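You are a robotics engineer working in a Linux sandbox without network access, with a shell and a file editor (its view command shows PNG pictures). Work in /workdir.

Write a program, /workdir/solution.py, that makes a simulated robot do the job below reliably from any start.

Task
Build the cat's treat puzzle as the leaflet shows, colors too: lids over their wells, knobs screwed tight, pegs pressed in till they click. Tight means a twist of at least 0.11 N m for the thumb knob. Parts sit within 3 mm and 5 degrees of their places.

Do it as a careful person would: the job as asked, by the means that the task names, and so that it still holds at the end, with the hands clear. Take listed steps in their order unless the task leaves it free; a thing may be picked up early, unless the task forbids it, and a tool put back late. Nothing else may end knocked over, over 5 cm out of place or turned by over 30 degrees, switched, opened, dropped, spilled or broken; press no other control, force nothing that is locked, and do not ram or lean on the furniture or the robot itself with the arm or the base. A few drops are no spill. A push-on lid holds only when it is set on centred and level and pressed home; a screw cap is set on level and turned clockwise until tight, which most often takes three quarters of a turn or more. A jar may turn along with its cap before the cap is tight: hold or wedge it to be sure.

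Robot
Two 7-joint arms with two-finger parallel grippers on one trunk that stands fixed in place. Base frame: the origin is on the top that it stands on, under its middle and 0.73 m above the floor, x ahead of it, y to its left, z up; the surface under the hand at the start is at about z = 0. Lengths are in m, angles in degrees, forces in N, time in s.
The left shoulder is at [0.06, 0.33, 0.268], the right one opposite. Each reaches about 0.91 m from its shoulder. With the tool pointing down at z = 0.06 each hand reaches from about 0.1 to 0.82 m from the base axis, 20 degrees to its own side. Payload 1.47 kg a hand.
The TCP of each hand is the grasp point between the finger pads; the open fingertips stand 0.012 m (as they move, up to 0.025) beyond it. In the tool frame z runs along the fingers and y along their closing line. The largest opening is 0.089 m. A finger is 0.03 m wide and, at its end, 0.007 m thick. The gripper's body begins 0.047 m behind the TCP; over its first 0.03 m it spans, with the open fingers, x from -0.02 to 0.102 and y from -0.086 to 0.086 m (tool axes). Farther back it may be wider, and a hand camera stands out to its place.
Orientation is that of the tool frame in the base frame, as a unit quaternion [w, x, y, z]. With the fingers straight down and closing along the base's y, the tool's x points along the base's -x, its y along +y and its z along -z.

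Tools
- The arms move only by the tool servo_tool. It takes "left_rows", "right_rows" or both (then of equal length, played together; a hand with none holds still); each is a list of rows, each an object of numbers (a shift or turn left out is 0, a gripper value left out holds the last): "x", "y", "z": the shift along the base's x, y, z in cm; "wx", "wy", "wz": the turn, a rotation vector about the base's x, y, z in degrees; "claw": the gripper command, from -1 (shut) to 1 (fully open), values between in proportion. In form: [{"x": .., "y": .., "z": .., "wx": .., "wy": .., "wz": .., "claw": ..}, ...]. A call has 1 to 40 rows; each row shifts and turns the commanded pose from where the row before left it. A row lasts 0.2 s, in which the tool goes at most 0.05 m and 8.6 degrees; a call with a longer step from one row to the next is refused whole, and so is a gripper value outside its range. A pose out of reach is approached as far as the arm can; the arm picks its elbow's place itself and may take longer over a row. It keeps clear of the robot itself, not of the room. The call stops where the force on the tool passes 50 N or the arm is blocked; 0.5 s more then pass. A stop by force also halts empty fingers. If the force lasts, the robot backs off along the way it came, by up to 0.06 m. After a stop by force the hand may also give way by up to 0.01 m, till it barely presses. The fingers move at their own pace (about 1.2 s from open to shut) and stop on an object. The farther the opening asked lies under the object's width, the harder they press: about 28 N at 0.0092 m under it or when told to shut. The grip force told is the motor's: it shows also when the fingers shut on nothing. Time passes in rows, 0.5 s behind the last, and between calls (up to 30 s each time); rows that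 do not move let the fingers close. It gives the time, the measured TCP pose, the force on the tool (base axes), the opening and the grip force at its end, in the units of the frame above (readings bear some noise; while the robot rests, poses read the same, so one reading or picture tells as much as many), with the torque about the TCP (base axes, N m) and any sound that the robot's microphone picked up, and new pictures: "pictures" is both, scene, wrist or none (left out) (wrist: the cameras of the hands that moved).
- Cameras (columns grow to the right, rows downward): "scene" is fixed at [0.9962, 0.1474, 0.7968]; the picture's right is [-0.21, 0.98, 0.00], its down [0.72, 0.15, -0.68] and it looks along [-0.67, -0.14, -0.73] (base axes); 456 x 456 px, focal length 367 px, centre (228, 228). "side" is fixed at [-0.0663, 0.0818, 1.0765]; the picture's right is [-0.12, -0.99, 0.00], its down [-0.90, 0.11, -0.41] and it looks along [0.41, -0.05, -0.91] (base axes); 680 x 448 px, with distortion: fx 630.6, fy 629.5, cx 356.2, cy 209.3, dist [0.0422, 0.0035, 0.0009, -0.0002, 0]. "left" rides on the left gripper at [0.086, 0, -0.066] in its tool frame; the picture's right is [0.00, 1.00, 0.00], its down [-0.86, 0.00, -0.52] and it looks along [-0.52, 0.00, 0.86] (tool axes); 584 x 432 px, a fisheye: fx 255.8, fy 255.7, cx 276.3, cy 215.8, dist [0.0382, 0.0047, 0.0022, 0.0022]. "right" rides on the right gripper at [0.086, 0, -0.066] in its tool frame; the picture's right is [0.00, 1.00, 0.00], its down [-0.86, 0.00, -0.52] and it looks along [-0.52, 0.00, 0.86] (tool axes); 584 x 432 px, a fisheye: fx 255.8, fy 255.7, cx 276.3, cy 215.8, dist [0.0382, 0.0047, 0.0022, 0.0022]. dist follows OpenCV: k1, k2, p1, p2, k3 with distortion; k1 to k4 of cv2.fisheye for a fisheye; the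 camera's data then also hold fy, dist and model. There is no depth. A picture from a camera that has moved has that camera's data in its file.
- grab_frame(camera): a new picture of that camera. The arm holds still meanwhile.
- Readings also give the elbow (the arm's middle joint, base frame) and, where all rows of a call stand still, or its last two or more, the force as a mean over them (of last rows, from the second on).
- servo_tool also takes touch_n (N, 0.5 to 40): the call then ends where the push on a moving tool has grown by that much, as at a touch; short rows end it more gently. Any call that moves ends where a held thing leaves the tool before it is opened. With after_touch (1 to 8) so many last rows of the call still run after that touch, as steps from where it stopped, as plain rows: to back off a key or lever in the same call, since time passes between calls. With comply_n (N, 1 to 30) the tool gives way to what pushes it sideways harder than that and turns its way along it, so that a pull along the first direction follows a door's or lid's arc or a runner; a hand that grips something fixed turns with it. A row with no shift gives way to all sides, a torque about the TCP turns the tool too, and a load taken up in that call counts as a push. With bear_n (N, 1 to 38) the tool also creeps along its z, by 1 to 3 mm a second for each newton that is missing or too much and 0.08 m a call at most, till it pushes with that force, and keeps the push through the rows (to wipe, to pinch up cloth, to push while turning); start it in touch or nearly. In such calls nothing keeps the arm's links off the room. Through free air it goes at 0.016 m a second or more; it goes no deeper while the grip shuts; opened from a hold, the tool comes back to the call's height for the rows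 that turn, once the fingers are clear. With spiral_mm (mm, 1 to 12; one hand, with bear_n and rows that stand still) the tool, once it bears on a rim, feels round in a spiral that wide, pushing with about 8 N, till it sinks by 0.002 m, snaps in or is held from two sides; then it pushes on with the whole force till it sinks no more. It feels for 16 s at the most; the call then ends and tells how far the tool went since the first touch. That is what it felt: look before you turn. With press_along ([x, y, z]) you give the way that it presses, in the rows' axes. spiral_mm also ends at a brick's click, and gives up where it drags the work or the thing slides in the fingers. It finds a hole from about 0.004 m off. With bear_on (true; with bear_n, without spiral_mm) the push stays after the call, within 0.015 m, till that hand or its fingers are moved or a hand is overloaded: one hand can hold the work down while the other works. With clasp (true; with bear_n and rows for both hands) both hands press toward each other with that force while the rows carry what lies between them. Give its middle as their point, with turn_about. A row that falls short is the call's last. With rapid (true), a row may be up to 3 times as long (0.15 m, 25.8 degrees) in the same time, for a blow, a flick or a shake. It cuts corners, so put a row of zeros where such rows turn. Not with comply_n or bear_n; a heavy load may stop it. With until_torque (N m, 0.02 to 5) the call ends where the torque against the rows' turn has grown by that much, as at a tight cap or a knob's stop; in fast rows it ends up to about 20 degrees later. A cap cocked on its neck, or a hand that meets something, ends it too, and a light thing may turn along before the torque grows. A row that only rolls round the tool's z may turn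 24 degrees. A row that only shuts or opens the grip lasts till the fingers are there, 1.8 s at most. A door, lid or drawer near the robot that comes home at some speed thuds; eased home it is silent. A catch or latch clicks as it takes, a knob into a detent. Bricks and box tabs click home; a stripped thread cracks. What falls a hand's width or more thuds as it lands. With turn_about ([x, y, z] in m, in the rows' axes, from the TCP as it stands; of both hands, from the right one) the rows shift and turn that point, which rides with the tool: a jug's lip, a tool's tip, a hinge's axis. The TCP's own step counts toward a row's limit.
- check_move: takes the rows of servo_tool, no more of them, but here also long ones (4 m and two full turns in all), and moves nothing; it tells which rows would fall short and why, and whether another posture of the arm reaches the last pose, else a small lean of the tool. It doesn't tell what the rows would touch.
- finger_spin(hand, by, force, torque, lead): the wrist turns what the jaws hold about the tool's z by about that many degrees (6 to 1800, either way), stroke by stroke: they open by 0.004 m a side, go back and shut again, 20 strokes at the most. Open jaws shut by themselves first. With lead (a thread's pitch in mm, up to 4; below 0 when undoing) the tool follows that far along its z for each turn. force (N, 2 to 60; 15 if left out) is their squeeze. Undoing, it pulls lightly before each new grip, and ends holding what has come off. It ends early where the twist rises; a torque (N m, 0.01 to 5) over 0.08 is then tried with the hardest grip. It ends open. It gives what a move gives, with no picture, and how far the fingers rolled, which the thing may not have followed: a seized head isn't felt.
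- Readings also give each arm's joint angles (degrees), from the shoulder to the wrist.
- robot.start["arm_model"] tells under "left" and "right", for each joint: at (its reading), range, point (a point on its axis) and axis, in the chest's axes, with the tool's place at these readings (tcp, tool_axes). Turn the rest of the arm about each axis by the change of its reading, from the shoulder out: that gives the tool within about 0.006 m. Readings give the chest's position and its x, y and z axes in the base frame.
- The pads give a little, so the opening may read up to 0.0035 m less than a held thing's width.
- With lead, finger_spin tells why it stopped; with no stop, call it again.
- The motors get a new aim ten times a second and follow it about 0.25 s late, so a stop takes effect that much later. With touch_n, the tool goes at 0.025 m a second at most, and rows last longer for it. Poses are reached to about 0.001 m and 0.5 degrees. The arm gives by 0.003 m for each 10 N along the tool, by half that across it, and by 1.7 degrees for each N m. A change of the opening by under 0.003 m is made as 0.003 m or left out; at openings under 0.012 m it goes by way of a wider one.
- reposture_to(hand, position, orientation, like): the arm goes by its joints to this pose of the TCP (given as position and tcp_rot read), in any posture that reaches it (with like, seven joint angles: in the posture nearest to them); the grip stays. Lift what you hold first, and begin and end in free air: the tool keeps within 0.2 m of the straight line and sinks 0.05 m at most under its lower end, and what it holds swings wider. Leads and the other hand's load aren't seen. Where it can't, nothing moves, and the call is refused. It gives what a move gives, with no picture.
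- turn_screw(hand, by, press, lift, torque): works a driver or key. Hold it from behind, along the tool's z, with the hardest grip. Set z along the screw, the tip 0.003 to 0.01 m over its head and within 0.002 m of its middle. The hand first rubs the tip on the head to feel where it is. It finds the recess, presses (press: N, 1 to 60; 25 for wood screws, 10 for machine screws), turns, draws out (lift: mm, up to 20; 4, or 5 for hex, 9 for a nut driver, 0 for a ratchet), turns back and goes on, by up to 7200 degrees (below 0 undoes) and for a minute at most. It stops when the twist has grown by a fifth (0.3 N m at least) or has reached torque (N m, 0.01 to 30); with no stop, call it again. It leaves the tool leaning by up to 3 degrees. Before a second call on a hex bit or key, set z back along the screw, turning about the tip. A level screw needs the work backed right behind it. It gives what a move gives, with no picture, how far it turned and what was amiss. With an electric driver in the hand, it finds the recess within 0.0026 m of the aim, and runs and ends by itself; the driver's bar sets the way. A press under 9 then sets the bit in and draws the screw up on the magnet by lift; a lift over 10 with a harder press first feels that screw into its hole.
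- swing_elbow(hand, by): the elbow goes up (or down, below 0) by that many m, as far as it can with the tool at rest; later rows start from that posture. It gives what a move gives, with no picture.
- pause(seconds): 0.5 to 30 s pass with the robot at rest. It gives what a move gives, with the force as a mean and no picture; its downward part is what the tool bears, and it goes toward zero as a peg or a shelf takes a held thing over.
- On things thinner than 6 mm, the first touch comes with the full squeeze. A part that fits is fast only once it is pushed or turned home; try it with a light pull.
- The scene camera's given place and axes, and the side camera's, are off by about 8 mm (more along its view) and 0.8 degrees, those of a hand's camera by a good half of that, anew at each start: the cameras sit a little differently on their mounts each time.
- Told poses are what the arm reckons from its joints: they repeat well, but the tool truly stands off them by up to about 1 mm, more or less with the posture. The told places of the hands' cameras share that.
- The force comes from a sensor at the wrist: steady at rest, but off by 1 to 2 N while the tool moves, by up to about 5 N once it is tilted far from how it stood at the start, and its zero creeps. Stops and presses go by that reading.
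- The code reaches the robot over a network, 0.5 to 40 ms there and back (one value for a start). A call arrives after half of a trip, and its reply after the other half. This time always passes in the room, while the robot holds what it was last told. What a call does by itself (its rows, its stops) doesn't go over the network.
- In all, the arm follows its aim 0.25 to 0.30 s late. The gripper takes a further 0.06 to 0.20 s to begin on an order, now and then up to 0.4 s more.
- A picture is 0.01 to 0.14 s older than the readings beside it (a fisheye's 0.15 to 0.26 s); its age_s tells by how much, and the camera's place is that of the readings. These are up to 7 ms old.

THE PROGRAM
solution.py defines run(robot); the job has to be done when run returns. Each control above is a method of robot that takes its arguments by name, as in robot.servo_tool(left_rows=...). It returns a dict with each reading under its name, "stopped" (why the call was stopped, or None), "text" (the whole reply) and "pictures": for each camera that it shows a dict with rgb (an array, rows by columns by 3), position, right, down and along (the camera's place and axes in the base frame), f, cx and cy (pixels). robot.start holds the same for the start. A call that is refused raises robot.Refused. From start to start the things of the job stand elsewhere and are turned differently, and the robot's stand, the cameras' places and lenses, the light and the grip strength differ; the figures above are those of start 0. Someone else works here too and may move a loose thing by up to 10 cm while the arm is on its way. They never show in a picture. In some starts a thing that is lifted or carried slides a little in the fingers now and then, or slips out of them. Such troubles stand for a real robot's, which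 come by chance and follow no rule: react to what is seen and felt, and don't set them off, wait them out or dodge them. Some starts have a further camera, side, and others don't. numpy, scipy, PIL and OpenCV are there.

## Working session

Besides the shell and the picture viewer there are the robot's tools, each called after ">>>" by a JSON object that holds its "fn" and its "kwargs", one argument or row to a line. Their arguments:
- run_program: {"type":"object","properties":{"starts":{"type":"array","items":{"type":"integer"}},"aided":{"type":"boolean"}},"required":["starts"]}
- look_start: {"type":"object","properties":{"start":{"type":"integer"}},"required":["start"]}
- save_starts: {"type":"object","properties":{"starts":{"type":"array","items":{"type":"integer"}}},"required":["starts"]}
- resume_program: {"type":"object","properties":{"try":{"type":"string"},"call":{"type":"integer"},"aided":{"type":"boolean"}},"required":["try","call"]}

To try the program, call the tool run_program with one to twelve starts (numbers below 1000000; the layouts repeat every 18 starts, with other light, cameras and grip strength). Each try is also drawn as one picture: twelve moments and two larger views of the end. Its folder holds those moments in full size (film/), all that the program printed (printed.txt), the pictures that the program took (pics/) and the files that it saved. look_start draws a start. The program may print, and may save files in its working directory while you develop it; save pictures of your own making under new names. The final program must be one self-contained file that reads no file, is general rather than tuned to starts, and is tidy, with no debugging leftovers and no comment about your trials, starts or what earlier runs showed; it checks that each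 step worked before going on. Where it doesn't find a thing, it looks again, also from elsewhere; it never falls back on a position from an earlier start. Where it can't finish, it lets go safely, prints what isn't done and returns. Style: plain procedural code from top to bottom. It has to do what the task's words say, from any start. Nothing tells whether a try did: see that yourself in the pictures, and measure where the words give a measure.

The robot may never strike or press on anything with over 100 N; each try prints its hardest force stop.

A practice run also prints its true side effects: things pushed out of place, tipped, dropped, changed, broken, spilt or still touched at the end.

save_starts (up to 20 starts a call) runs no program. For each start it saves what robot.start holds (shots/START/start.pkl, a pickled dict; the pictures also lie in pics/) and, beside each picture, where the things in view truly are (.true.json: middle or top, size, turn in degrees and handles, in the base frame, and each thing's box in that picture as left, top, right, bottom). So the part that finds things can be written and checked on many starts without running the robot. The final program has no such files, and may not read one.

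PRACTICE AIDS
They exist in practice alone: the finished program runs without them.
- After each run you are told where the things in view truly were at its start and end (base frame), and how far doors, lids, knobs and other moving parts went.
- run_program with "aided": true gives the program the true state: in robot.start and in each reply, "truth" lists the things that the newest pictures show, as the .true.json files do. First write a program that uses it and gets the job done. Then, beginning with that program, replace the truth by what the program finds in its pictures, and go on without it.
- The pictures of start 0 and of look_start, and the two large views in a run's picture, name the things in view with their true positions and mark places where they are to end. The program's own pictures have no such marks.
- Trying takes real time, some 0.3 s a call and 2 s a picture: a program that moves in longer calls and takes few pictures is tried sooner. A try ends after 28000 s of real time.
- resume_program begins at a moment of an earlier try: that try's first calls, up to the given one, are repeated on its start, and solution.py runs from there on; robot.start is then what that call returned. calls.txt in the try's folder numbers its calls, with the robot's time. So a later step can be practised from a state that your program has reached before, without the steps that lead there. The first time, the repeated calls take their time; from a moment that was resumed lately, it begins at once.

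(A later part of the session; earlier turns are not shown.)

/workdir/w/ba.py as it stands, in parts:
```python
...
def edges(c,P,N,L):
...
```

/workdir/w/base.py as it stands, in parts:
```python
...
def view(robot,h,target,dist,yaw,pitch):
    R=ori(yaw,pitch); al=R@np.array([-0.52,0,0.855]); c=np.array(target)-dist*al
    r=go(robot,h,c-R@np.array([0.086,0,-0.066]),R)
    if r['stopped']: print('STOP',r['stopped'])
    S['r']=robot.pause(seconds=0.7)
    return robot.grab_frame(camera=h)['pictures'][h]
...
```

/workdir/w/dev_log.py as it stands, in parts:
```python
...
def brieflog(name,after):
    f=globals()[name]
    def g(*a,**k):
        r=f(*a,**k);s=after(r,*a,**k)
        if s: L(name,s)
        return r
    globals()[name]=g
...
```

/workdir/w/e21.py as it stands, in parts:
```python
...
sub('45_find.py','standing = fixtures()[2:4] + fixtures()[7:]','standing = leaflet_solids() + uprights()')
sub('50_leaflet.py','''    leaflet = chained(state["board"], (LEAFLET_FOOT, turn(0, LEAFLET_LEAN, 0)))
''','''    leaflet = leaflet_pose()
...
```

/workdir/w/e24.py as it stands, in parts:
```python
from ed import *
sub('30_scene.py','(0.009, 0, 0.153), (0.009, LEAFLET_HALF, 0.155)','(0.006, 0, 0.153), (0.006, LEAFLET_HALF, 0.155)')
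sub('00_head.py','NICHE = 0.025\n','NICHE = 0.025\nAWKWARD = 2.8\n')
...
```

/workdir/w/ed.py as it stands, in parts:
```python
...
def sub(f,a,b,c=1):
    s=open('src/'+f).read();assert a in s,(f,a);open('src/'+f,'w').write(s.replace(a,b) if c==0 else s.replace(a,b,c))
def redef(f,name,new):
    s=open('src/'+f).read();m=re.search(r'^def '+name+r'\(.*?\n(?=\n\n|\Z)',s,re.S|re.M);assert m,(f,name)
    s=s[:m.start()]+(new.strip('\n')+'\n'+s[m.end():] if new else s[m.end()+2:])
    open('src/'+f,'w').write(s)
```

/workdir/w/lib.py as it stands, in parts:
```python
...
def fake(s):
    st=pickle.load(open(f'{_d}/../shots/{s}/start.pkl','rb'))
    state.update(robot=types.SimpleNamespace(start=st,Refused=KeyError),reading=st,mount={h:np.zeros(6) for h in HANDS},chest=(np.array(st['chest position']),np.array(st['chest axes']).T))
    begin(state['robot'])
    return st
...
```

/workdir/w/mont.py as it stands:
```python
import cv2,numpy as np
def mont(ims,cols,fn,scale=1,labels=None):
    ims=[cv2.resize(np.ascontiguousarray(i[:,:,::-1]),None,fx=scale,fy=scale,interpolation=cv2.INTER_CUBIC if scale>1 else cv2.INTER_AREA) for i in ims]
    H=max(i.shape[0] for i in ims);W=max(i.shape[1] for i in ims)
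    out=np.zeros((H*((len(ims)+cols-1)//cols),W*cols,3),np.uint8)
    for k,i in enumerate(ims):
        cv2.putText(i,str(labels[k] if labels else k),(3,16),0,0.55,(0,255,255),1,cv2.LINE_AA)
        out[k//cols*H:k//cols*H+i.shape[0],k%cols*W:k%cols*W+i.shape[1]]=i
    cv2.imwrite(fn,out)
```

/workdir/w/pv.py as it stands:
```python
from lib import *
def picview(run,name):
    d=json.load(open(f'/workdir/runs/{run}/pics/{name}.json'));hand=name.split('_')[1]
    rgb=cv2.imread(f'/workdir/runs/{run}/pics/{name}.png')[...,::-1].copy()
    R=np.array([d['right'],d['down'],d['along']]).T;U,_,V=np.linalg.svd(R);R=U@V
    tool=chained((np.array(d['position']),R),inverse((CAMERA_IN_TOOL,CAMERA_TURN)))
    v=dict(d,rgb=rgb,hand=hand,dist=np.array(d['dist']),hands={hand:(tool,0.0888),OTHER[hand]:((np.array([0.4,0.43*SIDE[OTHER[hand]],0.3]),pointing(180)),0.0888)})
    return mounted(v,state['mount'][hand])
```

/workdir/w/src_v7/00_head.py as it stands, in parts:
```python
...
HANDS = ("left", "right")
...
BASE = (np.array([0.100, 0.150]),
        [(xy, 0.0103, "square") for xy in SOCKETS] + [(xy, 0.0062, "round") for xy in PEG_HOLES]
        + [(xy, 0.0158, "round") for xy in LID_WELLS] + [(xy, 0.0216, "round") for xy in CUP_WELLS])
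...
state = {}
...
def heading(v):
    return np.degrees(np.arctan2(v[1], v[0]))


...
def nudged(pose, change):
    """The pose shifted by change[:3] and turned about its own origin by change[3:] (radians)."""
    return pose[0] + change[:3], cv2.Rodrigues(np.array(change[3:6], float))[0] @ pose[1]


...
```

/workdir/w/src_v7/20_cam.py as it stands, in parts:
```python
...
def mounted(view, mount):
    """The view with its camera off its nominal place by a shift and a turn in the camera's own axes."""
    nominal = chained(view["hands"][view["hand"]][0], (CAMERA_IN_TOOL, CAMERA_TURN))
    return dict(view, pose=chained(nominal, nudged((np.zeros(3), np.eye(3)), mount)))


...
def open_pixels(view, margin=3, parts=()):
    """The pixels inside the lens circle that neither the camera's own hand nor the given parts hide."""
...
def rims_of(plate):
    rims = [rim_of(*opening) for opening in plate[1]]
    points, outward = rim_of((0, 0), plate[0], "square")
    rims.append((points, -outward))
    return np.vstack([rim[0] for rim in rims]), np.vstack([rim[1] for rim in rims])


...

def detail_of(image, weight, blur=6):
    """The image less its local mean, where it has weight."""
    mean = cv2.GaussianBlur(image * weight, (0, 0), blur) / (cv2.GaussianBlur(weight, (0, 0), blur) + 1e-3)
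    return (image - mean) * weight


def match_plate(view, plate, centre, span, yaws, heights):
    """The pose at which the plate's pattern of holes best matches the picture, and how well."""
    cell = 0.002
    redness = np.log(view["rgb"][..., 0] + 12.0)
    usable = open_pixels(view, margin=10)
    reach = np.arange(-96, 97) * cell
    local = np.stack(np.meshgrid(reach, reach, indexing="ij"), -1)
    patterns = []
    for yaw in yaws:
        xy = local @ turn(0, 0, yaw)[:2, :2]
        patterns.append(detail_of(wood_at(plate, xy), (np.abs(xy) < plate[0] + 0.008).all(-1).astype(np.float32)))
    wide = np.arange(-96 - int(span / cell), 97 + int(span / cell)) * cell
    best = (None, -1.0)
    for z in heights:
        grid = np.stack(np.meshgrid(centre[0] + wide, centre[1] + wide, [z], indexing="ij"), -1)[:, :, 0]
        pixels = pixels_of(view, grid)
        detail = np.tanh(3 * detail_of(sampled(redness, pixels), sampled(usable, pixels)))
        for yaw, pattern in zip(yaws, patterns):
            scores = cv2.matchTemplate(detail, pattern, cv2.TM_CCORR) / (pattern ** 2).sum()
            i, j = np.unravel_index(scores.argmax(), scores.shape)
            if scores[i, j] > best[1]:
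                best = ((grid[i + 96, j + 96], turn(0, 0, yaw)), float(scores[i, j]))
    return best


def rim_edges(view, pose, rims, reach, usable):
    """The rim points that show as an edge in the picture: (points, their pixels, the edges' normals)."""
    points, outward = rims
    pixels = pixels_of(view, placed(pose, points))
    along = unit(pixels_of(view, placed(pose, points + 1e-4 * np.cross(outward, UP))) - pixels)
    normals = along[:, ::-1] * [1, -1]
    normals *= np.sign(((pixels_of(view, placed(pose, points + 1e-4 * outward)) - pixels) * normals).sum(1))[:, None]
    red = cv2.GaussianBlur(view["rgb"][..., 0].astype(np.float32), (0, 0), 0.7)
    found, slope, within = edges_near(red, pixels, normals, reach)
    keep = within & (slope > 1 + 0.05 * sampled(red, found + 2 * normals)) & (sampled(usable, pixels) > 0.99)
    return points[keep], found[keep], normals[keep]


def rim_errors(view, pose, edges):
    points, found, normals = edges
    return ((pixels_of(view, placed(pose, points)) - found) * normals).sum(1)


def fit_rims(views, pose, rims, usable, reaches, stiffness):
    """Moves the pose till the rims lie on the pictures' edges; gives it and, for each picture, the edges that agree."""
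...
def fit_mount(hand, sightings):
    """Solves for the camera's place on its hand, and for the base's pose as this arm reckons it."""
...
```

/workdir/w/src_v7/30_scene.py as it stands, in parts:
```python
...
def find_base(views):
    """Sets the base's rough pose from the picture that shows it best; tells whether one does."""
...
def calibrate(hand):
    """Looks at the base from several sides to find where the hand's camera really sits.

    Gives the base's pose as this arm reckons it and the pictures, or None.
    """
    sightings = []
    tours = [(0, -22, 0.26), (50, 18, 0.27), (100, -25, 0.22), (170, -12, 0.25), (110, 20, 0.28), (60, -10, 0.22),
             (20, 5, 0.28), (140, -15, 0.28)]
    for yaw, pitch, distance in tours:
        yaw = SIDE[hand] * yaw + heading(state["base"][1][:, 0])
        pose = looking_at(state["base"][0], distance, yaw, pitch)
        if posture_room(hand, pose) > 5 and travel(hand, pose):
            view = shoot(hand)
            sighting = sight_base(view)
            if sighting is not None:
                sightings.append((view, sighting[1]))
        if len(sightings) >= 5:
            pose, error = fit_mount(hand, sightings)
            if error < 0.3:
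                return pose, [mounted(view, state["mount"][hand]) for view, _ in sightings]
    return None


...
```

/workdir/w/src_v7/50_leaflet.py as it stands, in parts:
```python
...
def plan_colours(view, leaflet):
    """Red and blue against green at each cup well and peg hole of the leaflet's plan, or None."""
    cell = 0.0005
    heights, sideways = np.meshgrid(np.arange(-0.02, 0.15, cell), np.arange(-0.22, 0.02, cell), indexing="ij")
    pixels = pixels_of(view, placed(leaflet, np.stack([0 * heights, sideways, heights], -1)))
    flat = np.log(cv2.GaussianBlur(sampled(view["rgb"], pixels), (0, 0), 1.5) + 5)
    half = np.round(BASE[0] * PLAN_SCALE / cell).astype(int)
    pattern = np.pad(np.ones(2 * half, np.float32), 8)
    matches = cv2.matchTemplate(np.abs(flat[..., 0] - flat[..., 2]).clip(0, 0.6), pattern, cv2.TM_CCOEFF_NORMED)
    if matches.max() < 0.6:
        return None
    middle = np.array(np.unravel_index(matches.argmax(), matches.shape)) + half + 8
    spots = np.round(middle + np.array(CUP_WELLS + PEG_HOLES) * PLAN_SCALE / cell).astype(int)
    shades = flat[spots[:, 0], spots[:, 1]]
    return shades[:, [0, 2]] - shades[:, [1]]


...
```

>>> {"fn": "save_starts", "kwargs": {
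  "starts": [3240,3241,3242,3243,3244,3245,3246,3247,3248,3249,3250,3251,3252,3253,3254,3255,3256,3257,3258,3259]
}}

```text
shots/3240: start.pkl, pics/000_scene.true.json, pics/000_right.true.json, pics/000_left.true.json, pics/000_side.true.json
shots/3241: start.pkl, pics/000_scene.true.json, pics/000_right.true.json, pics/000_left.true.json, pics/000_side.true.json
shots/3242: start.pkl, pics/000_scene.true.json, pics/000_right.true.json, pics/000_left.true.json, pics/000_side.true.json
shots/3243: start.pkl, pics/000_scene.true.json, pics/000_right.true.json, pics/000_left.true.json, pics/000_side.true.json
shots/3244: start.pkl, pics/000_scene.true.json, pics/000_right.true.json, pics/000_left.true.json, pics/000_side.true.json
shots/3245: start.pkl, pics/000_scene.true.json, pics/000_right.true.json, pics/000_left.true.json, pics/000_side.true.json
shots/3246: start.pkl, pics/000_scene.true.json, pics/000_right.true.json, pics/000_left.true.json, pics/000_side.true.json
shots/3247: start.pkl, pics/000_scene.true.json, pics/000_right.true.json, pics/000_left.true.json, pics/000_side.true.json
shots/3248: start.pkl, pics/000_scene.true.json, pics/000_right.true.json, pics/000_left.true.json, pics/000_side.true.json
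shots/3249: start.pkl, pics/000_scene.true.json, pics/000_right.true.json, pics/000_left.true.json, pics/000_side.true.json
shots/3250: start.pkl, pics/000_scene.true.json, pics/000_right.true.json, pics/000_left.true.json, pics/000_side.true.json
shots/3251: start.pkl, pics/000_scene.true.json, pics/000_right.true.json, pics/000_left.true.json, pics/000_side.true.json
shots/3252: start.pkl, pics/000_scene.true.json, pics/000_right.true.json, pics/000_left.true.json, pics/000_side.true.json
shots/3253: start.pkl, pics/000_scene.true.json, pics/000_right.true.json, pics/000_left.true.json, pics/000_side.true.json
shots/3254: start.pkl, pics/000_scene.true.json, pics/000_right.true.json, pics/000_left.true.json, pics/000_side.true.json
shots/3255: start.pkl, pics/000_scene.true.json, pics/000_right.true.json, pics/000_left.true.json, pics/000_side.true.json
shots/3256: start.pkl, pics/000_scene.true.json, pics/000_right.true.json, pics/000_left.true.json, pics/000_side.true.json
shots/3257: start.pkl, pics/000_scene.true.json, pics/000_right.true.json, pics/000_left.true.json, pics/000_side.true.json
shots/3258: start.pkl, pics/000_scene.true.json, pics/000_right.true.json, pics/000_left.true.json, pics/000_side.true.json
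shots/3259: start.pkl, pics/000_scene.true.json, pics/000_right.true.json, pics/000_left.true.json, pics/000_side.true.json
```

```bash
cd /workdir/w; python3 t95.py | grep -v "^  sat\|^  dark"; df -h /workdir | tail -1
```

```text
('left', 'right') 556
  level 5r:83.59 3066r:98.80 3181r:99.34 3008r:99.45 3045r:99.71 .. med 132.92 .. 3148l:163.82 3216l:164.02 3174l:165.59 3091l:166.14 3074l:166.41 3124l:168.69 2020r:205.45
  noise 3028l:0.55 3100r:0.56 3174l:0.56 3017r:0.57 3121l:0.57 .. med 0.96 .. 3176l:1.61 3227r:1.62 3120l:1.63 3200l:1.64 3112r:1.67 3137l:1.73 3002l:1.73
  sharp 3067r:0.46 3130r:0.47 3030l:0.47 3097r:0.48 3039r:0.48 .. med 0.63 .. 3102l:0.77 3228l:0.78 3055l:0.78 3034l:0.79 3038l:0.80 3002l:0.80 3112l:0.81
  cast 3022r:-0.20 3002l:-0.01 3166l:0.02 3193l:0.03 3021l:0.04 .. med 0.21 .. 3047r:0.39 3201r:0.40 3187r:0.42 3190r:0.43 3055r:0.43 3154r:0.46 3255l:0.47
  green 3022r:-0.30 3025r:-0.05 3223r:-0.03 3252l:-0.02 3226r:-0.02 .. med 0.05 .. 3087l:0.11 3229r:0.11 3103l:0.11 3139l:0.11 3178l:0.11 3028l:0.12 3065l:0.13
('scene',) 278
  level 3039s:98.96 3205s:100.81 3178s:100.84 3055s:101.24 3131s:105.32 .. med 124.9 .. 17s:150.81 3188s:151.43 8s:152.78 3147s:155.64 3085s:157.11 3046s:159.53 3163s:183.09
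  noise 3005s:0.66 3002s:0.70 3032s:0.74 3112s:0.74 3177s:0.74 .. med 1.27 .. 3127s:1.94 3068s:2.04 3059s:2.04 3190s:2.05 3157s:2.07 3243s:2.08 3110s:2.16
  sharp 3025s:0.63 3016s:0.63 3156s:0.64 7s:0.64 3205s:0.65 .. med 0.78 .. 3117s:0.94 3091s:0.94 3246s:0.95 3224s:0.95 3218s:0.96 3057s:0.96 3217s:0.97
  cast 3005s:-0.03 3120s:0.00 3208s:0.05 3065s:0.06 3144s:0.06 .. med 0.21 .. 3044s:0.35 3154s:0.35 3214s:0.37 3047s:0.37 3052s:0.38 3240s:0.46 3168s:0.50
  green 3160s:-0.03 3186s:-0.02 3211s:-0.02 3168s:-0.01 3105s:-0.01 .. med 0.04 .. 3071s:0.09 3102s:0.10 3156s:0.10 3005s:0.10 3231s:0.11 3154s:0.11 3121s:0.13
('side',) 278
  level 3074s:91.57 3167s:101.40 3020s:101.80 3055s:102.30 3035s:106.05 .. med 123.85 .. 3258s:149.47 3210s:151.21 3111s:153.31 3093s:153.49 3181s:154.15 3048s:155.42 3165s:157.19
  noise 3083s:0.53 3161s:0.54 3243s:0.56 3011s:0.56 3104s:0.56 .. med 1.01 .. 3004s:1.58 3200s:1.60 3179s:1.61 3259s:1.61 3152s:1.62 3048s:1.68 3256s:1.80
  sharp 3196s:0.58 0s:0.59 3144s:0.60 11s:0.60 3009s:0.60 .. med 0.69 .. 3044s:0.78 9s:0.78 3256s:0.79 3122s:0.79 3165s:0.81 3126s:0.81 3198s:0.81
  cast 3144s:-0.02 3226s:0.03 3035s:0.04 3161s:0.05 3136s:0.05 .. med 0.19 .. 3061s:0.32 3248s:0.33 2020s:0.33 3038s:0.34 3034s:0.35 3163s:0.35 3128s:0.39
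  green 3224s:-0.03 3252s:-0.03 3259s:-0.03 3234s:-0.02 3166s:-0.02 .. med 0.03 .. 3235s:0.09 3202s:0.09 3178s:0.09 3048s:0.09 3122s:0.09 3013s:0.10 9s:0.10
/dev/vda        252G  8.9G   73G  11% /
```

```bash
cd /workdir/w; cat > e30.py <<'E'
from ed import *
sub('20_cam.py','''def detail_of(''','''def red_of(view):
    """The picture's red, which sets wood off best. Where it is burnt out, green and then blue carry it on."""
    red, green, blue = np.moveaxis(view["rgb"].astype(np.float32), 2, 0)
    burnt_red, burnt_green = (np.clip((channel - 240) / 10, 0, 1) for channel in (red, green))
    return red + 1.2 * burnt_red * np.maximum(green - 205, 0) + 1.6 * burnt_green * np.maximum(blue - 190, 0)


def detail_of(''')
sub('20_cam.py','''    redness = np.log(view["rgb"][..., 0] + 12.0)''','''    redness = np.log(red_of(view) + 12)''')
sub('20_cam.py','''cv2.GaussianBlur(view["rgb"][..., 0].astype(np.float32), (0, 0), 0.7)''','''cv2.GaussianBlur(red_of(view), (0, 0), 0.7)''')
E
cat > t96.py <<'E'
from pv import *
import sys
for run,s in (('031_start2020',4),('031_start2016',0),('031_start2017',1),('031_start2018',2),('031_start2019',3),('031_start2021',5)):
  fake(s);find_base([picview(run,'000_left'),picview(run,'000_right')])
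  for hand in HANDS:
    S=[];cnt=[]
    for f in sorted(glob.glob(f'/workdir/runs/{run}/pics/*_{hand}.png'))[1:9 if s==4 and hand=='right' else 6]:
        v=picview(run,os.path.basename(f)[:-4])
        (position, rotation), yaw = state["base"], heading(state["base"][1][:, 0])
        pose, score = match_plate(v, BASE, position, 0.03, yaw + np.arange(-3, 3.1, 1.5),position[2] + np.arange(-0.012, 0.0121, 0.004))
        pose, (edges,) = fit_rims([v], pose, rims_of(BASE), [open_pixels(v, margin=14)], (6, 4, 3, 2), 10)
        cnt.append(len(edges[0]));S.append((v,edges))
    p,e=fit_mount(hand,S);print(run[-4:],hand,cnt,round(e,3),(state['mount'][hand]*1000).round(1),(p[0]*1000).round(1))
    state['base']=p
E
python3 t96.py; python3 e30.py; python3 t96.py
```

```text
2020 left [295, 353, 289, 344, 362] 0.212 [-3.   3.3  2.5 -7.7  3.2  8.8] [366.1  51.   34.1]
2020 right [145, 99, 108, 164, 118, 192, 133, 161] 0.378 [-1.4 -2.3  5.1 -8.3  5.1 -2.5] [364.2  49.2  32.8]
2016 left [304, 369, 302, 343, 369] 0.182 [ 5.1  7.9  7.7  0.1  2.9 -8.1] [364.1  48.2  34.2]
2016 right [306, 359, 300, 348, 375] 0.142 [-3.9  2.4  3.7  4.  -1.2 -4. ] [366.6  51.3  34.3]
2017 left [307, 371, 294, 345, 375] 0.167 [ 1.1 -2.2 -4.8 -7.6 -3.4 -1.1] [313.6  -0.1  34.6]
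2017 right [299, 354, 292, 340, 365] 0.212 [-1.  -2.1  7.4  3.4 11.1  3.5] [316.1  -0.9  34.1]
2018 left [307, 362, 276, 339, 373] 0.178 [ 1.5 -0.8  5.1  9.2  3.9 -2.8] [366.8  48.   33.5]
2018 right [305, 365, 309, 345, 380] 0.248 [ 0.4 -3.1 -5.  -2.9  1.1  5.7] [365.4  52.1  32.3]
2019 left [302, 371, 298, 344, 374] 0.197 [ 3.7  0.8 -4.7 -5.6 -0.7 -2.4] [366.1  48.5  33.8]
2019 right [304, 358, 291, 343, 374] 0.149 [ 0.1 -4.4  4.4  2.2  1.1 -5.2] [365.   51.   34.6]
2021 left [308, 372, 306, 343, 375] 0.19 [-1.1 -0.7 -8.6  0.3 -1.6 -2.4] [363.3  49.6  33.9]
2021 right [305, 365, 295, 345, 375] 0.154 [ 0.5 -1.3  5.9  1.7 -7.  -0.8] [366.9  49.8  34.7]
2020 left [294, 353, 291, 343, 362] 0.208 [-3.   3.4  2.5 -7.4  3.3  8.6] [366.1  51.   34. ]
2020 right [232, 233, 213, 233, 231, 296, 245, 251] 0.336 [-2.1 -2.1  3.7 -7.3  7.5 -5.1] [363.9  50.1  33.8]
2016 left [304, 373, 302, 343, 370] 0.16 [ 5.1  7.6  7.7 -0.9  2.9 -8.4] [364.1  48.2  34.2]
2016 right [306, 359, 300, 348, 375] 0.143 [-3.9  2.4  3.7  4.  -1.2 -4.1] [366.6  51.3  34.3]
2017 left [307, 367, 294, 345, 374] 0.166 [ 1.1 -2.4 -4.8 -8.2 -3.1 -1.6] [313.6  -0.1  34.5]
2017 right [299, 353, 292, 332, 374] 0.203 [-0.9 -2.4  7.4  2.4 10.9  4.1] [316.1  -0.9  34.1]
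2018 left [307, 360, 276, 339, 373] 0.176 [ 1.5 -0.8  5.1  9.2  3.9 -2.7] [366.8  48.   33.5]
2018 right [305, 365, 309, 345, 379] 0.248 [ 0.4 -3.1 -5.  -2.8  1.1  5.7] [365.4  52.1  32.3]
2019 left [302, 372, 298, 344, 374] 0.193 [ 3.7  0.8 -4.7 -5.7 -0.7 -2.2] [366.1  48.5  33.8]
2019 right [304, 358, 291, 343, 374] 0.148 [ 0.1 -4.5  4.4  1.8  0.9 -5.3] [365.1  51.   34.6]
2021 left [307, 370, 299, 343, 376] 0.185 [-1.  -1.1 -8.6 -1.  -1.7 -1.8] [363.3  49.6  33.8]
2021 right [305, 365, 295, 345, 375] 0.146 [ 0.5 -1.3  5.9  1.6 -7.  -1.1] [366.9  49.8  34.6]
```

```bash
cd /workdir/w; cat > t97.py <<'E'
from pv import *
import lib
def fit_mount(hand, sightings):
    def errors(values):
        pose = nudged(state["base"], values[6:12])
        misses = [rim_errors(mounted(view, values[:6]), pose, edges)-1000*values[12] for view, edges in sightings]
        return np.concatenate(misses + [values[:6] * 20, values[9:11] * 1000])
    fit = least_squares(errors, np.zeros(13), loss="soft_l1", f_scale=0.3, x_scale=1e-3)
    state["mount"][hand] = fit.x[:6];print('  bias',round(fit.x[12]*1000,2),end=' ')
    return nudged(state["base"], fit.x[6:12]), float(np.median(np.abs(fit.fun)))
exec(open('t96.py').read().replace('from pv import *',''))
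E
python3 t97.py
```

```text
  bias 0.22 2020 left [294, 353, 291, 343, 362] 0.148 [-3.   3.2  2.3 -8.1  3.2  8.5] [366.1  51.   34. ]
  bias 0.36 2020 right [232, 230, 213, 232, 234, 297, 243, 251] 0.206 [-1.7 -1.7  3.  -5.9  6.4 -5.8] [364.1  50.2  34.1]
  bias 0.08 2016 left [304, 373, 302, 343, 370] 0.147 [ 5.1  7.6  7.6 -1.   2.9 -8.5] [364.1  48.2  34.2]
  bias 0.05 2016 right [306, 359, 300, 348, 377] 0.139 [-3.9  2.3  3.7  3.8 -1.2 -4.1] [366.6  51.4  34.3]
  bias 0.12 2017 left [307, 367, 294, 345, 374] 0.141 [ 1.1 -2.4 -5.  -8.4 -3.2 -1.5] [313.6  -0.1  34.5]
  bias 0.17 2017 right [299, 353, 292, 329, 374] 0.154 [-0.8 -2.5  7.3  2.1 10.6  4.3] [316.1  -0.9  34. ]
  bias 0.15 2018 left [307, 360, 276, 339, 373] 0.148 [ 1.5 -0.8  5.   9.   4.  -2.8] [366.8  48.   33.5]
  bias 0.07 2018 right [305, 365, 308, 345, 380] 0.237 [ 0.5 -3.2 -5.  -2.9  1.   5.8] [365.4  52.1  32.3]
  bias 0.16 2019 left [302, 372, 298, 344, 374] 0.162 [ 3.6  0.7 -4.9 -6.  -0.6 -2.5] [366.1  48.5  33.8]
  bias 0.1 2019 right [304, 358, 290, 343, 373] 0.127 [ 0.2 -4.5  4.3  1.9  0.8 -5.1] [365.   51.   34.6]
  bias 0.09 2021 left [307, 370, 299, 343, 376] 0.163 [-1.  -1.1 -8.7 -1.1 -1.7 -1.8] [363.3  49.6  33.8]
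  bias 0.04 2021 right [305, 365, 295, 345, 374] 0.15 [ 0.5 -1.3  5.9  1.5 -7.  -1.2] [366.9  49.8  34.6]
```

```bash
cd /workdir/w; cat > e31.py <<'E'
from ed import *
redef('20_cam.py','fit_mount','''
def fit_mount(hand, sightings):
    """Solves for the camera's place on its hand, the base's pose as this arm reckons it, and how far light bleeds."""
    def errors(values):
        pose = nudged(state["base"], values[6:12])
        misses = [rim_errors(mounted(view, values[:6]), pose, edges) - 1000 * values[12] for view, edges in sightings]
        return np.concatenate(misses + [values[:6] * 20, values[9:11] * 1000])

    fit = least_squares(errors, np.zeros(13), loss="soft_l1", f_scale=0.3, x_scale=1e-3)
    state["mount"][hand] = fit.x[:6]
    return nudged(state["base"], fit.x[6:12]), float(np.median(np.abs(fit.fun)))
''')
sub('30_scene.py','if error < 0.3:','if error < 0.35:')
sub('50_leaflet.py','''    matches = cv2.matchTemplate(np.abs(flat[..., 0] - flat[..., 2]).clip(0, 0.6), pattern, cv2.TM_CCOEFF_NORMED)
''','''    warmth = flat[..., 0] - flat[..., 2]
    matches = cv2.matchTemplate(np.abs(warmth - np.median(warmth)).clip(0, 0.6), pattern, cv2.TM_CCOEFF_NORMED)
''')
E
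python3 e31.py; cat >> dev_log.py <<'E'
brieflog('plan_colours',lambda r,v,l:f"{None if r is None else r.round(2).tolist()}")
brieflog('fit_mount',lambda r,h,s:f"{h} {[len(e[0]) for _,e in s]} {r[1]:.3f} {state['mount'][h]*1000}")
E
./mk.sh dev_log.py
```

```text
(no output)
```

>>> {"fn": "run_program", "kwargs": {
  "starts": [2020,3022,3255,3154],
  "aided": true
}}

```text
start 2020: the program ran to its end; ended at 5996 s after 3682 calls; force stops 0; side effects: none; picture: runs/045_start2020/film.png
truly, at the start (base frame, m): treat cup middle [0.218, 0.125, 0.028], turned -99.0 degrees; treat cup middle [0.203, 0.364, 0.028], turned -168.0 degrees; treat cup middle [0.297, 0.293, 0.028], turned 47.0 degrees; swivel lid middle [0.538, -0.354, 0.014], turned -132.0 degrees; swivel lid middle [0.395, -0.268, 0.015], turned -54.0 degrees; forked post middle [0.475, 0.35, 0.059], turned -90.0 degrees; forked post middle [0.475, 0.28, 0.059], turned -90.0 degrees; tipping drum middle [0.332, 0.377, 0.045], turned -173.0 degrees; tall peg middle [0.522, -0.047, 0.018], turned 171.0 degrees; short peg middle [0.528, -0.244, 0.018], turned 165.0 degrees; short peg middle [0.434, -0.341, 0.018], turned -30.0 degrees; tall peg middle [0.528, -0.205, 0.018], turned -71.0 degrees; thumb knob middle [0.194, -0.233, 0.019], turned 176.0 degrees; thumb knob middle [0.241, -0.322, 0.019], turned 135.0 degrees; puzzle base middle [0.365, 0.05, 0.033], turned -90.0 degrees; blue project board middle [0.36, 0.05, 0.013], turned -90.0 degrees
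truly, at the end (base frame, m): treat cup middle [0.304, 0.15, 0.039], turned -90.0 degrees; treat cup middle [0.302, 0.07, 0.039], turned 152.0 degrees; treat cup middle [0.303, -0.011, 0.039], turned -32.0 degrees; swivel lid middle [0.367, 0.148, 0.04], turned -91.0 degrees; swivel lid middle [0.395, -0.268, 0.015], turned -54.0 degrees; forked post middle [0.433, 0.162, 0.07], turned -90.0 degrees; forked post middle [0.433, 0.082, 0.07], turned -90.0 degrees; tipping drum middle [0.433, 0.121, 0.096], turned 90.0 degrees; tall peg middle [0.437, 0.01, 0.056], turned -95.0 degrees; short peg middle [0.437, -0.07, 0.047], turned -175.0 degrees; short peg middle [0.434, -0.341, 0.018], turned -30.0 degrees; tall peg middle [0.369, -0.07, 0.056], turned -165.0 degrees; thumb knob middle [0.194, -0.233, 0.019], turned 176.0 degrees; thumb knob middle [0.241, -0.322, 0.019], turned 135.0 degrees; red shorts middle [0.303, -0.529, 0.034], its own corners (two of the hem, then the upper outer ends) [[0.258, -0.519, 0.001], [0.267, -0.648, 0.001], [0.371, -0.648, 0.005], [0.397, -0.499, 0.002]], the middle of its top edge [0.324, -0.605, 0.001], 18% lying open; address label middle [0.24, 0.56, 0.077], turned -90.0 degrees
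Not done: the teal lid at [ 0.002 -0.015] on the base.
Not done: the white knob at [0.002 0.122] on the base.
Not done: the white knob at [0.002 0.025] on the base.
Not done: the orange short peg at [ 0.04 -0.08] on the base.

start 3022: the program ran to its end; ended at 1404 s after 687 calls; force stops 1, the hardest at 50 N; side effects: none; picture: runs/045_start3022/film.png
truly, at the start (base frame, m): treat cup middle [0.241, 0.316, 0.028], turned 126.0 degrees; treat cup middle [0.209, 0.175, 0.028], turned -11.0 degrees; treat cup middle [0.187, 0.413, 0.028], turned -171.0 degrees; swivel lid middle [0.343, -0.177, 0.015], turned -86.0 degrees; swivel lid middle [0.402, -0.326, 0.015], turned 23.0 degrees; forked post middle [0.475, 0.35, 0.059], turned -90.0 degrees; forked post middle [0.475, 0.28, 0.059], turned -90.0 degrees; tipping drum middle [0.399, 0.393, 0.045], turned -98.0 degrees; tall peg middle [0.522, -0.076, 0.018], turned -179.0 degrees; short peg middle [0.33, -0.262, 0.018], turned -155.0 degrees; short peg middle [0.598, -0.365, 0.009], turned -41.0 degrees; tall peg middle [0.515, -0.236, 0.018], turned 172.0 degrees; thumb knob middle [0.195, -0.173, 0.019], turned 95.0 degrees; thumb knob middle [0.288, -0.28, 0.019], turned -55.0 degrees; puzzle base middle [0.365, 0.05, 0.033], turned -90.0 degrees; blue project board middle [0.36, 0.05, 0.013], turned -90.0 degrees
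truly, at the end (base frame, m): treat cup middle [0.304, 0.15, 0.039], turned 88.0 degrees; treat cup middle [0.303, 0.069, 0.039], turned -55.0 degrees; treat cup middle [0.303, -0.01, 0.039], turned 104.0 degrees; swivel lid middle [0.368, 0.148, 0.04], turned -90.0 degrees; swivel lid middle [0.367, 0.052, 0.04], turned -90.0 degrees; forked post middle [0.433, 0.082, 0.07], turned -90.0 degrees; forked post middle [0.433, 0.162, 0.07], turned -90.0 degrees; tipping drum middle [0.433, 0.122, 0.096], turned -90.0 degrees; tall peg middle [0.437, 0.01, 0.056], turned -81.0 degrees; short peg middle [0.437, -0.07, 0.047], turned -171.0 degrees; short peg middle [0.405, -0.03, 0.047], turned -149.0 degrees; tall peg middle [0.37, -0.07, 0.056], turned -156.0 degrees; thumb knob middle [0.367, 0.075, 0.057], turned 106.0 degrees; thumb knob middle [0.367, 0.172, 0.057], turned -39.0 degrees; red shorts middle [0.304, -0.529, 0.034], its own corners (two of the hem, then the upper outer ends) [[0.258, -0.519, 0.001], [0.267, -0.648, 0.001], [0.371, -0.647, 0.005], [0.397, -0.499, 0.002]], the middle of its top edge [0.324, -0.605, 0.001], 18% lying open; address label middle [0.24, 0.56, 0.077], turned -90.0 degrees

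start 3255: the program ran to its end; ended at 1421 s after 668 calls; force stops 1, the hardest at 50 N; side effects: none; picture: runs/045_start3255/film.png
truly, at the start (base frame, m): treat cup middle [0.228, -0.049, 0.028], turned 100.0 degrees; treat cup middle [0.193, 0.266, 0.028], turned 94.0 degrees; treat cup middle [0.215, 0.059, 0.028], turned 130.0 degrees; swivel lid middle [0.41, -0.198, 0.015], turned 131.0 degrees; swivel lid middle [0.537, -0.35, 0.015], turned -55.0 degrees; forked post middle [0.475, 0.35, 0.059], turned -90.0 degrees; forked post middle [0.475, 0.28, 0.059], turned -90.0 degrees; tipping drum middle [0.335, 0.335, 0.045], turned 11.0 degrees; tall peg middle [0.517, -0.121, 0.018], turned 154.0 degrees; short peg middle [0.318, -0.381, 0.009], turned 74.0 degrees; short peg middle [0.511, -0.236, 0.018], turned 171.0 degrees; tall peg middle [0.558, -0.254, 0.015], turned -32.0 degrees; thumb knob middle [0.187, 0.134, 0.019], turned -161.0 degrees; thumb knob middle [0.236, -0.292, 0.019], turned 47.0 degrees; puzzle base middle [0.365, 0.05, 0.033], turned -90.0 degrees; blue project board middle [0.36, 0.05, 0.013], turned -90.0 degrees
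truly, at the end (base frame, m): treat cup middle [0.302, 0.15, 0.039], turned 97.0 degrees; treat cup middle [0.303, 0.07, 0.039], turned -50.0 degrees; treat cup middle [0.304, -0.01, 0.039], turned 149.0 degrees; swivel lid middle [0.367, 0.051, 0.04], turned -90.0 degrees; swivel lid middle [0.367, 0.149, 0.04], turned -90.0 degrees; forked post middle [0.432, 0.083, 0.07], turned -90.0 degrees; forked post middle [0.433, 0.163, 0.07], turned -90.0 degrees; tipping drum middle [0.433, 0.122, 0.096], turned -90.0 degrees; tall peg middle [0.437, 0.011, 0.056], turned -104.0 degrees; short peg middle [0.437, -0.07, 0.047], turned 31.0 degrees; short peg middle [0.405, -0.03, 0.047], turned -74.0 degrees; tall peg middle [0.37, -0.07, 0.056], turned -144.0 degrees; thumb knob middle [0.367, 0.172, 0.057], turned 115.0 degrees; thumb knob middle [0.367, 0.075, 0.057], turned -113.0 degrees; red shorts middle [0.304, -0.529, 0.034], its own corners (two of the hem, then the upper outer ends) [[0.258, -0.519, 0.001], [0.267, -0.648, 0.001], [0.371, -0.647, 0.005], [0.397, -0.499, 0.002]], the middle of its top edge [0.324, -0.605, 0.001], 18% lying open; address label middle [0.24, 0.56, 0.077], turned -90.0 degrees

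start 3154: the program ran to its end; ended at 1281 s after 622 calls; force stops 0; side effects: none; picture: runs/045_start3154/film.png
truly, at the start (base frame, m): treat cup middle [0.218, 0.125, 0.028], turned -99.0 degrees; treat cup middle [0.203, 0.364, 0.028], turned -168.0 degrees; treat cup middle [0.297, 0.293, 0.028], turned 47.0 degrees; swivel lid middle [0.538, -0.354, 0.014], turned -132.0 degrees; swivel lid middle [0.395, -0.268, 0.015], turned -54.0 degrees; forked post middle [0.475, 0.35, 0.059], turned -90.0 degrees; forked post middle [0.475, 0.28, 0.059], turned -90.0 degrees; tipping drum middle [0.332, 0.377, 0.045], turned -173.0 degrees; tall peg middle [0.522, -0.047, 0.018], turned 171.0 degrees; short peg middle [0.528, -0.244, 0.018], turned 165.0 degrees; short peg middle [0.434, -0.341, 0.018], turned -30.0 degrees; tall peg middle [0.528, -0.205, 0.018], turned -71.0 degrees; thumb knob middle [0.194, -0.233, 0.019], turned 176.0 degrees; thumb knob middle [0.241, -0.322, 0.019], turned 135.0 degrees; puzzle base middle [0.365, 0.05, 0.033], turned -90.0 degrees; blue project board middle [0.36, 0.05, 0.013], turned -90.0 degrees
truly, at the end (base frame, m): treat cup middle [0.305, 0.15, 0.039], turned -119.0 degrees; treat cup middle [0.303, 0.07, 0.039], turned 155.0 degrees; treat cup middle [0.304, -0.01, 0.039], turned 1.0 degrees; swivel lid middle [0.368, 0.051, 0.04], turned -90.0 degrees; swivel lid middle [0.368, 0.148, 0.04], turned -90.0 degrees; forked post middle [0.434, 0.082, 0.07], turned -90.0 degrees; forked post middle [0.434, 0.162, 0.07], turned -90.0 degrees; tipping drum middle [0.433, 0.122, 0.096], turned 90.0 degrees; tall peg middle [0.437, 0.01, 0.056], turned -102.0 degrees; short peg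 middle [0.437, -0.07, 0.047], turned -102.0 degrees; short peg middle [0.405, -0.03, 0.047], turned -138.0 degrees; tall peg middle [0.37, -0.07, 0.055], turned -132.0 degrees; thumb knob middle [0.368, 0.075, 0.057], turned 155.0 degrees; thumb knob middle [0.368, 0.172, 0.057], turned -113.0 degrees; red shorts middle [0.303, -0.529, 0.034], its own corners (two of the hem, then the upper outer ends) [[0.258, -0.519, 0.001], [0.267, -0.648, 0.001], [0.371, -0.648, 0.005], [0.397, -0.499, 0.002]], the middle of its top edge [0.324, -0.605, 0.001], 18% lying open; address label middle [0.24, 0.56, 0.077], turned -90.0 degrees
```

```bash
cd /workdir/w; grep -h "VERDICT\|PLAN\|fit_mount" ../runs/045_*/log.txt | cut -c1-200; grep -n "FOUND\|> build\|< build\|confirmed F\|FORGET\|sits_right F\|measure_grip F\|measure_base F" ../runs/045_start2020/log.txt | cut -c1-130 | head -90
```

```text
  17   30.9   fit_mount left [295, 358, 289, 338, 366] 0.168 [-2.7271  2.2045  2.2724 -9.2515  3.1763  5.9669]
  46   77.3   fit_mount right [224, 220, 201, 219, 239] 0.161 [ -2.1038  -2.1816   2.2876  -6.2326   7.156  -11.0342]
 154  298.5 PLAN (['red', 'yellow', 'blue'], ['tall peg', 'short peg', 'short peg', 'tall peg'])
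3682 5996.1 VERDICT BAD ['lid [-0.  97.5  0. ] tilt0 dy-1', 'knob [-173.6 -404.5  -38. ] tilt0 dy0', 'knob [-173.1 -307.5  -38. ] tilt0 dy0', 'short peg [ 32.4 -39.3   0. ] tilt1 dy0'] ['lid', 'knob',
  16   29.1   fit_mount left [294, 365, 295, 345, 369] 0.191 [ 2.115  -1.2502 -8.0645 -3.6233 -2.9483  5.1821]
  45   74.9   fit_mount right [307, 362, 298, 346, 369] 0.167 [-1.4699 -0.206   5.8759  2.9018  0.4714  1.6309]
  63  119.2 PLAN (['red', 'yellow', 'blue'], ['tall peg', 'short peg', 'short peg', 'tall peg'])
 687 1404.3 VERDICT OK [] []
  17   30.5   fit_mount left [305, 376, 299, 341, 370] 0.179 [  3.005    5.5759  -1.176    7.6783   4.021  -10.5076]
  46   75.9   fit_mount right [306, 364, 301, 346, 376] 0.131 [-0.8877 -2.8123 -2.9786 -7.0286 -3.3792 -2.0909]
  64  118.4 PLAN (['red', 'yellow', 'blue'], ['tall peg', 'short peg', 'short peg', 'tall peg'])
 622 1281.2 VERDICT OK [] []
  16   29.7   fit_mount left [300, 366, 284, 339, 373] 0.148 [-3.004   0.3104  6.4807  3.9673  9.2476 -2.2024]
  44   76.4   fit_mount right [306, 372, 299, 343, 374] 0.135 [ 2.3328 -0.3957  3.9896 -0.8578 -4.9634  1.0276]
  62  122.2 PLAN (['red', 'yellow', 'blue'], ['tall peg', 'short peg', 'short peg', 'tall peg'])
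 668 1421.5 VERDICT OK [] []
36:  61   96.4   FOUND <teal lid [ 0.5387 -0.3548  0.0133] tilt15.5 yaw49.7> 0.56
37:  61   96.4   FOUND <teal lid [ 0.3953 -0.2688  0.0137] tilt0.9 yaw126.1> 0.33
38:  61   96.4   FOUND <white knob [0.5758 0.1677 0.0044] tilt141.9 yaw0.4> 0.38
39:  61   96.4   FOUND <red cup [0.2173 0.1246 0.0272] tilt0.9 yaw8.8> 0.59
40:  61   96.4   FOUND <yellow cup [0.2025 0.3642 0.0279] tilt1.6 yaw12.8> 0.5
41:  61   96.4   FOUND <blue cup [0.2966 0.2928 0.0289] tilt2.4 yaw5.4> 0.46
42:  61   96.4   FOUND <green tall peg [ 0.5221 -0.0474  0.0168] tilt89.4 yaw170.6> 0.5
43:  61   96.4   FOUND <green tall peg [ 0.5279 -0.205   0.0164] tilt89.5 yaw-71.1> 0.37
44:  61   96.4   FOUND <brown post [0.4748 0.279  0.058 ] tilt0.7 yaw87.6> 0.56
45:  61   96.4   FOUND <brown post [0.4756 0.349  0.0579] tilt0.9 yaw88.2> 0.49
46:  61   96.4   FOUND <white drum [0.3318 0.3766 0.0435] tilt0.1 yaw7.3> 0.62
61:  82  154.3   FOUND <white knob [0.2815 0.1867 0.0288] tilt72.0 yaw85.6> 0.37
88: 154  298.5 > build (<step lid teal [0.002 0.082 0.   ]>)
101: 161  312.2     confirmed False <teal lid [ 0.3955 -0.2683  0.0148] tilt0.0 yaw126.2>
112: 181  334.8     FORGET <teal lid [ 0.3955 -0.2683  0.0148] tilt0.0 yaw126.2>
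113: 181  334.8     FOUND <teal lid [ 0.4058 -0.2841  0.021 ] tilt147.6 yaw-86.3> 0.32
140: 236  428.9     confirmed False <teal lid [ 0.4058 -0.2841  0.021 ] tilt147.6 yaw-86.3>
157: 268  469.9     FORGET <teal lid [ 0.4058 -0.2841  0.021 ] tilt147.6 yaw-86.3>
158: 268  469.9     FOUND <teal lid [ 0.3949 -0.266   0.0216] tilt164.5 yaw-73.9> 0.36
180: 310  540.4     confirmed False <teal lid [ 0.3949 -0.266   0.0216] tilt164.5 yaw-73.9>
191: 330  566.3     FORGET <teal lid [ 0.3949 -0.266   0.0216] tilt164.5 yaw-73.9>
192: 330  566.3     FOUND <teal lid [ 0.3959 -0.2689  0.0143] tilt0.5 yaw126.7> 0.46
226: 390  654.9     confirmed False <teal lid [ 0.3953 -0.2681  0.0148] tilt0.0 yaw126.6>
238: 411  679.0     FORGET <teal lid [ 0.3953 -0.2681  0.0148] tilt0.0 yaw126.6>
239: 411  679.0     FOUND <teal lid [ 0.3924 -0.2903  0.0061] tilt150.2 yaw-148.4> 0.5
267: 467  779.0     confirmed False <teal lid [ 0.3924 -0.2903  0.0061] tilt150.2 yaw-148.4>
312: 542  892.5     confirmed False <teal lid [ 0.5387 -0.3548  0.0133] tilt15.5 yaw49.7>
317: 550  901.8     FORGET <teal lid [ 0.5387 -0.3548  0.0133] tilt15.5 yaw49.7>
319: 550  901.8     FOUND <teal lid [ 0.5386 -0.3545  0.0112] tilt12.1 yaw49.0> 0.5
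406: 648 1039.8 < build True cpu41.7 
407: 648 1039.8 > build (<step lid teal [ 0.002 -0.015  0.   ]>)
415: 663 1065.8     FOUND <orange short peg [ 0.5287 -0.2476  0.015 ] tilt90.7 yaw165.1> 0.53
454: 736 1194.6     FORGET <teal lid [ 0.3924 -0.2903  0.0061] tilt150.2 yaw-148.4>
455: 736 1194.6     FOUND <teal lid [ 0.3941 -0.268   0.014 ] tilt1.4 yaw125.6> 0.6
492: 815 1333.4     confirmed False <teal lid [ 0.3948 -0.2682  0.0141] tilt1.2 yaw126.2>
500: 829 1353.5     FORGET <orange short peg [ 0.5287 -0.2476  0.015 ] tilt90.7 yaw165.1>
501: 829 1353.5     FOUND <orange short peg [ 0.5282 -0.2449  0.016 ] tilt90.3 yaw166.0> 0.33
542: 898 1458.3     confirmed False <teal lid [ 0.3958 -0.2678  0.0148] tilt0.0 yaw126.2>
554: 919 1482.5     FORGET <teal lid [ 0.3958 -0.2678  0.0148] tilt0.0 yaw126.2>
555: 919 1482.5     FOUND <teal lid [ 0.4065 -0.2905  0.015 ] tilt154.6 yaw-73.8> 0.33
581: 974 1577.9     confirmed False <teal lid [ 0.4065 -0.2905  0.015 ] tilt154.6 yaw-73.8>
623:1044 1678.0 < build False cpu30.2 
624:1044 1678.0 > build (<step knob white [0.002 0.122 0.013]>)
711:1088 1795.8     FORGET <teal lid [ 0.4065 -0.2905  0.015 ] tilt154.6 yaw-73.8>
713:1088 1795.8     FOUND <teal lid [ 0.3947 -0.27    0.0133] tilt0.6 yaw125.8> 0.67
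830:1224 2004.9 < build False cpu78.0 
831:1224 2004.9 > build (<step cup red [-0.062  0.1   -0.014]>)
880:1253 2050.2 < build True cpu2.4 
881:1253 2050.2 > build (<step cup yellow [-0.062  0.02  -0.014]>)
957:1293 2121.4 < build True cpu10.3 
958:1293 2121.4 > build (<step cup blue [-0.062 -0.06  -0.014]>)
1005:1317 2158.3 < build True cpu3.0 
1006:1317 2158.3 > build (<step short peg orange [ 0.072 -0.12  -0.012]>)
1015:1321 2169.6     confirmed False <orange short peg [ 0.5282 -0.2449  0.016 ] tilt90.3 yaw166.0>
1026:1336 2194.8     FORGET <green tall peg [ 0.5221 -0.0474  0.0168] tilt89.4 yaw170.6>
1030:1336 2194.8     FOUND <green tall peg [ 0.522  -0.0471  0.0165] tilt90.1 yaw170.8> 0.61
1033:1343 2211.1     FORGET <orange short peg [ 0.5282 -0.2449  0.016 ] tilt90.3 yaw166.0>
1036:1343 2211.1     FOUND <orange short peg [ 0.5283 -0.2434  0.0183] tilt89.1 yaw167.2> 0.4
1039:1350 2228.5     FORGET <white knob [0.2815 0.1867 0.0288] tilt72.0 yaw85.6>
1040:1350 2228.5     FORGET <white knob [0.5758 0.1677 0.0044] tilt141.9 yaw0.4>
1041:1350 2228.5     FOUND <white knob [ 0.1936 -0.2333  0.0185] tilt2.1 yaw10.8> 0.63
1042:1350 2228.5     FOUND <white knob [ 0.2417 -0.3182  0.0218] tilt90.4 yaw98.3> 0.46
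1134:1457 2400.9 < build True cpu12.7 
1135:1457 2400.9 > build (<step short peg orange [ 0.04  -0.08  -0.012]>)
1203:1620 2674.5 < build False cpu7.6 
1204:1620 2674.5 > build (<step tall peg green [ 0.072 -0.04  -0.012]>)
1214:1625 2688.6     confirmed False <green tall peg [ 0.522  -0.0471  0.0165] tilt90.1 yaw170.8>
1219:1633 2697.5     FORGET <green tall peg [ 0.522  -0.0471  0.0165] tilt90.1 yaw170.8>
1220:1633 2697.5     FOUND <green tall peg [ 0.5221 -0.0474  0.018 ] tilt92.2 yaw170.0> 0.37
1318:1757 2920.6 < build True cpu10.0 
1319:1757 2920.6 > build (<step tall peg green [ 0.005 -0.12  -0.012]>)
1333:1765 2943.9     confirmed False <green tall peg [ 0.5289 -0.2061  0.0167] tilt90.0 yaw-71.2>
1348:1793 2987.6     FORGET <green tall peg [ 0.5289 -0.2061  0.0167] tilt90.0 yaw-71.2>
1349:1793 2987.6     FOUND <green tall peg [ 0.527  -0.2064  0.0155] tilt88.0 yaw-72.4> 0.46
1378:1847 3068.8     confirmed False <green tall peg [ 0.527  -0.2064  0.0155] tilt88.0 yaw-72.4>
1386:1861 3085.3     FORGET <green tall peg [ 0.527  -0.2064  0.0155] tilt88.0 yaw-72.4>
1387:1861 3085.3     FOUND <green tall peg [ 0.5288 -0.2049  0.0163] tilt91.3 yaw-70.0> 0.38
1425:1930 3191.2     confirmed False <green tall peg [ 0.5288 -0.2049  0.0163] tilt91.3 yaw-70.0>
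1430:1938 3201.5     FORGET <green tall peg [ 0.5288 -0.2049  0.0163] tilt91.3 yaw-70.0>
1431:1938 3201.5     FOUND <green tall peg [ 0.5172 -0.2077  0.0192] tilt97.6 yaw103.5> 0.4
1464:2009 3311.8     confirmed False <green tall peg [ 0.5172 -0.2077  0.0192] tilt97.6 yaw103.5>
1512:2092 3438.3     FORGET <green tall peg [ 0.5172 -0.2077  0.0192] tilt97.6 yaw103.5>
1513:2092 3438.3     FOUND <green tall peg [ 0.5307 -0.2068  0.0152] tilt78.1 yaw-86.1> 0.48
1547:2169 3576.1     confirmed False <green tall peg [ 0.5307 -0.2068  0.0152] tilt78.1 yaw-86.1>
1558:2189 3606.4     FORGET <green tall peg [ 0.5307 -0.2068  0.0152] tilt78.1 yaw-86.1>
1559:2189 3606.4     FOUND <green tall peg [ 0.5173 -0.2085  0.0174] tilt88.2 yaw-73.1> 0.31
1594:2252 3721.7     confirmed False <green tall peg [ 0.5172 -0.2087  0.0178] tilt90.0 yaw-71.0>
1639:2327 3838.7 < build False cpu69.0 
1640:2327 3838.7 > build (<step post brown [ 0.068  0.112 -0.014]>)
1689:2354 3876.4 < build True cpu1.6 
```

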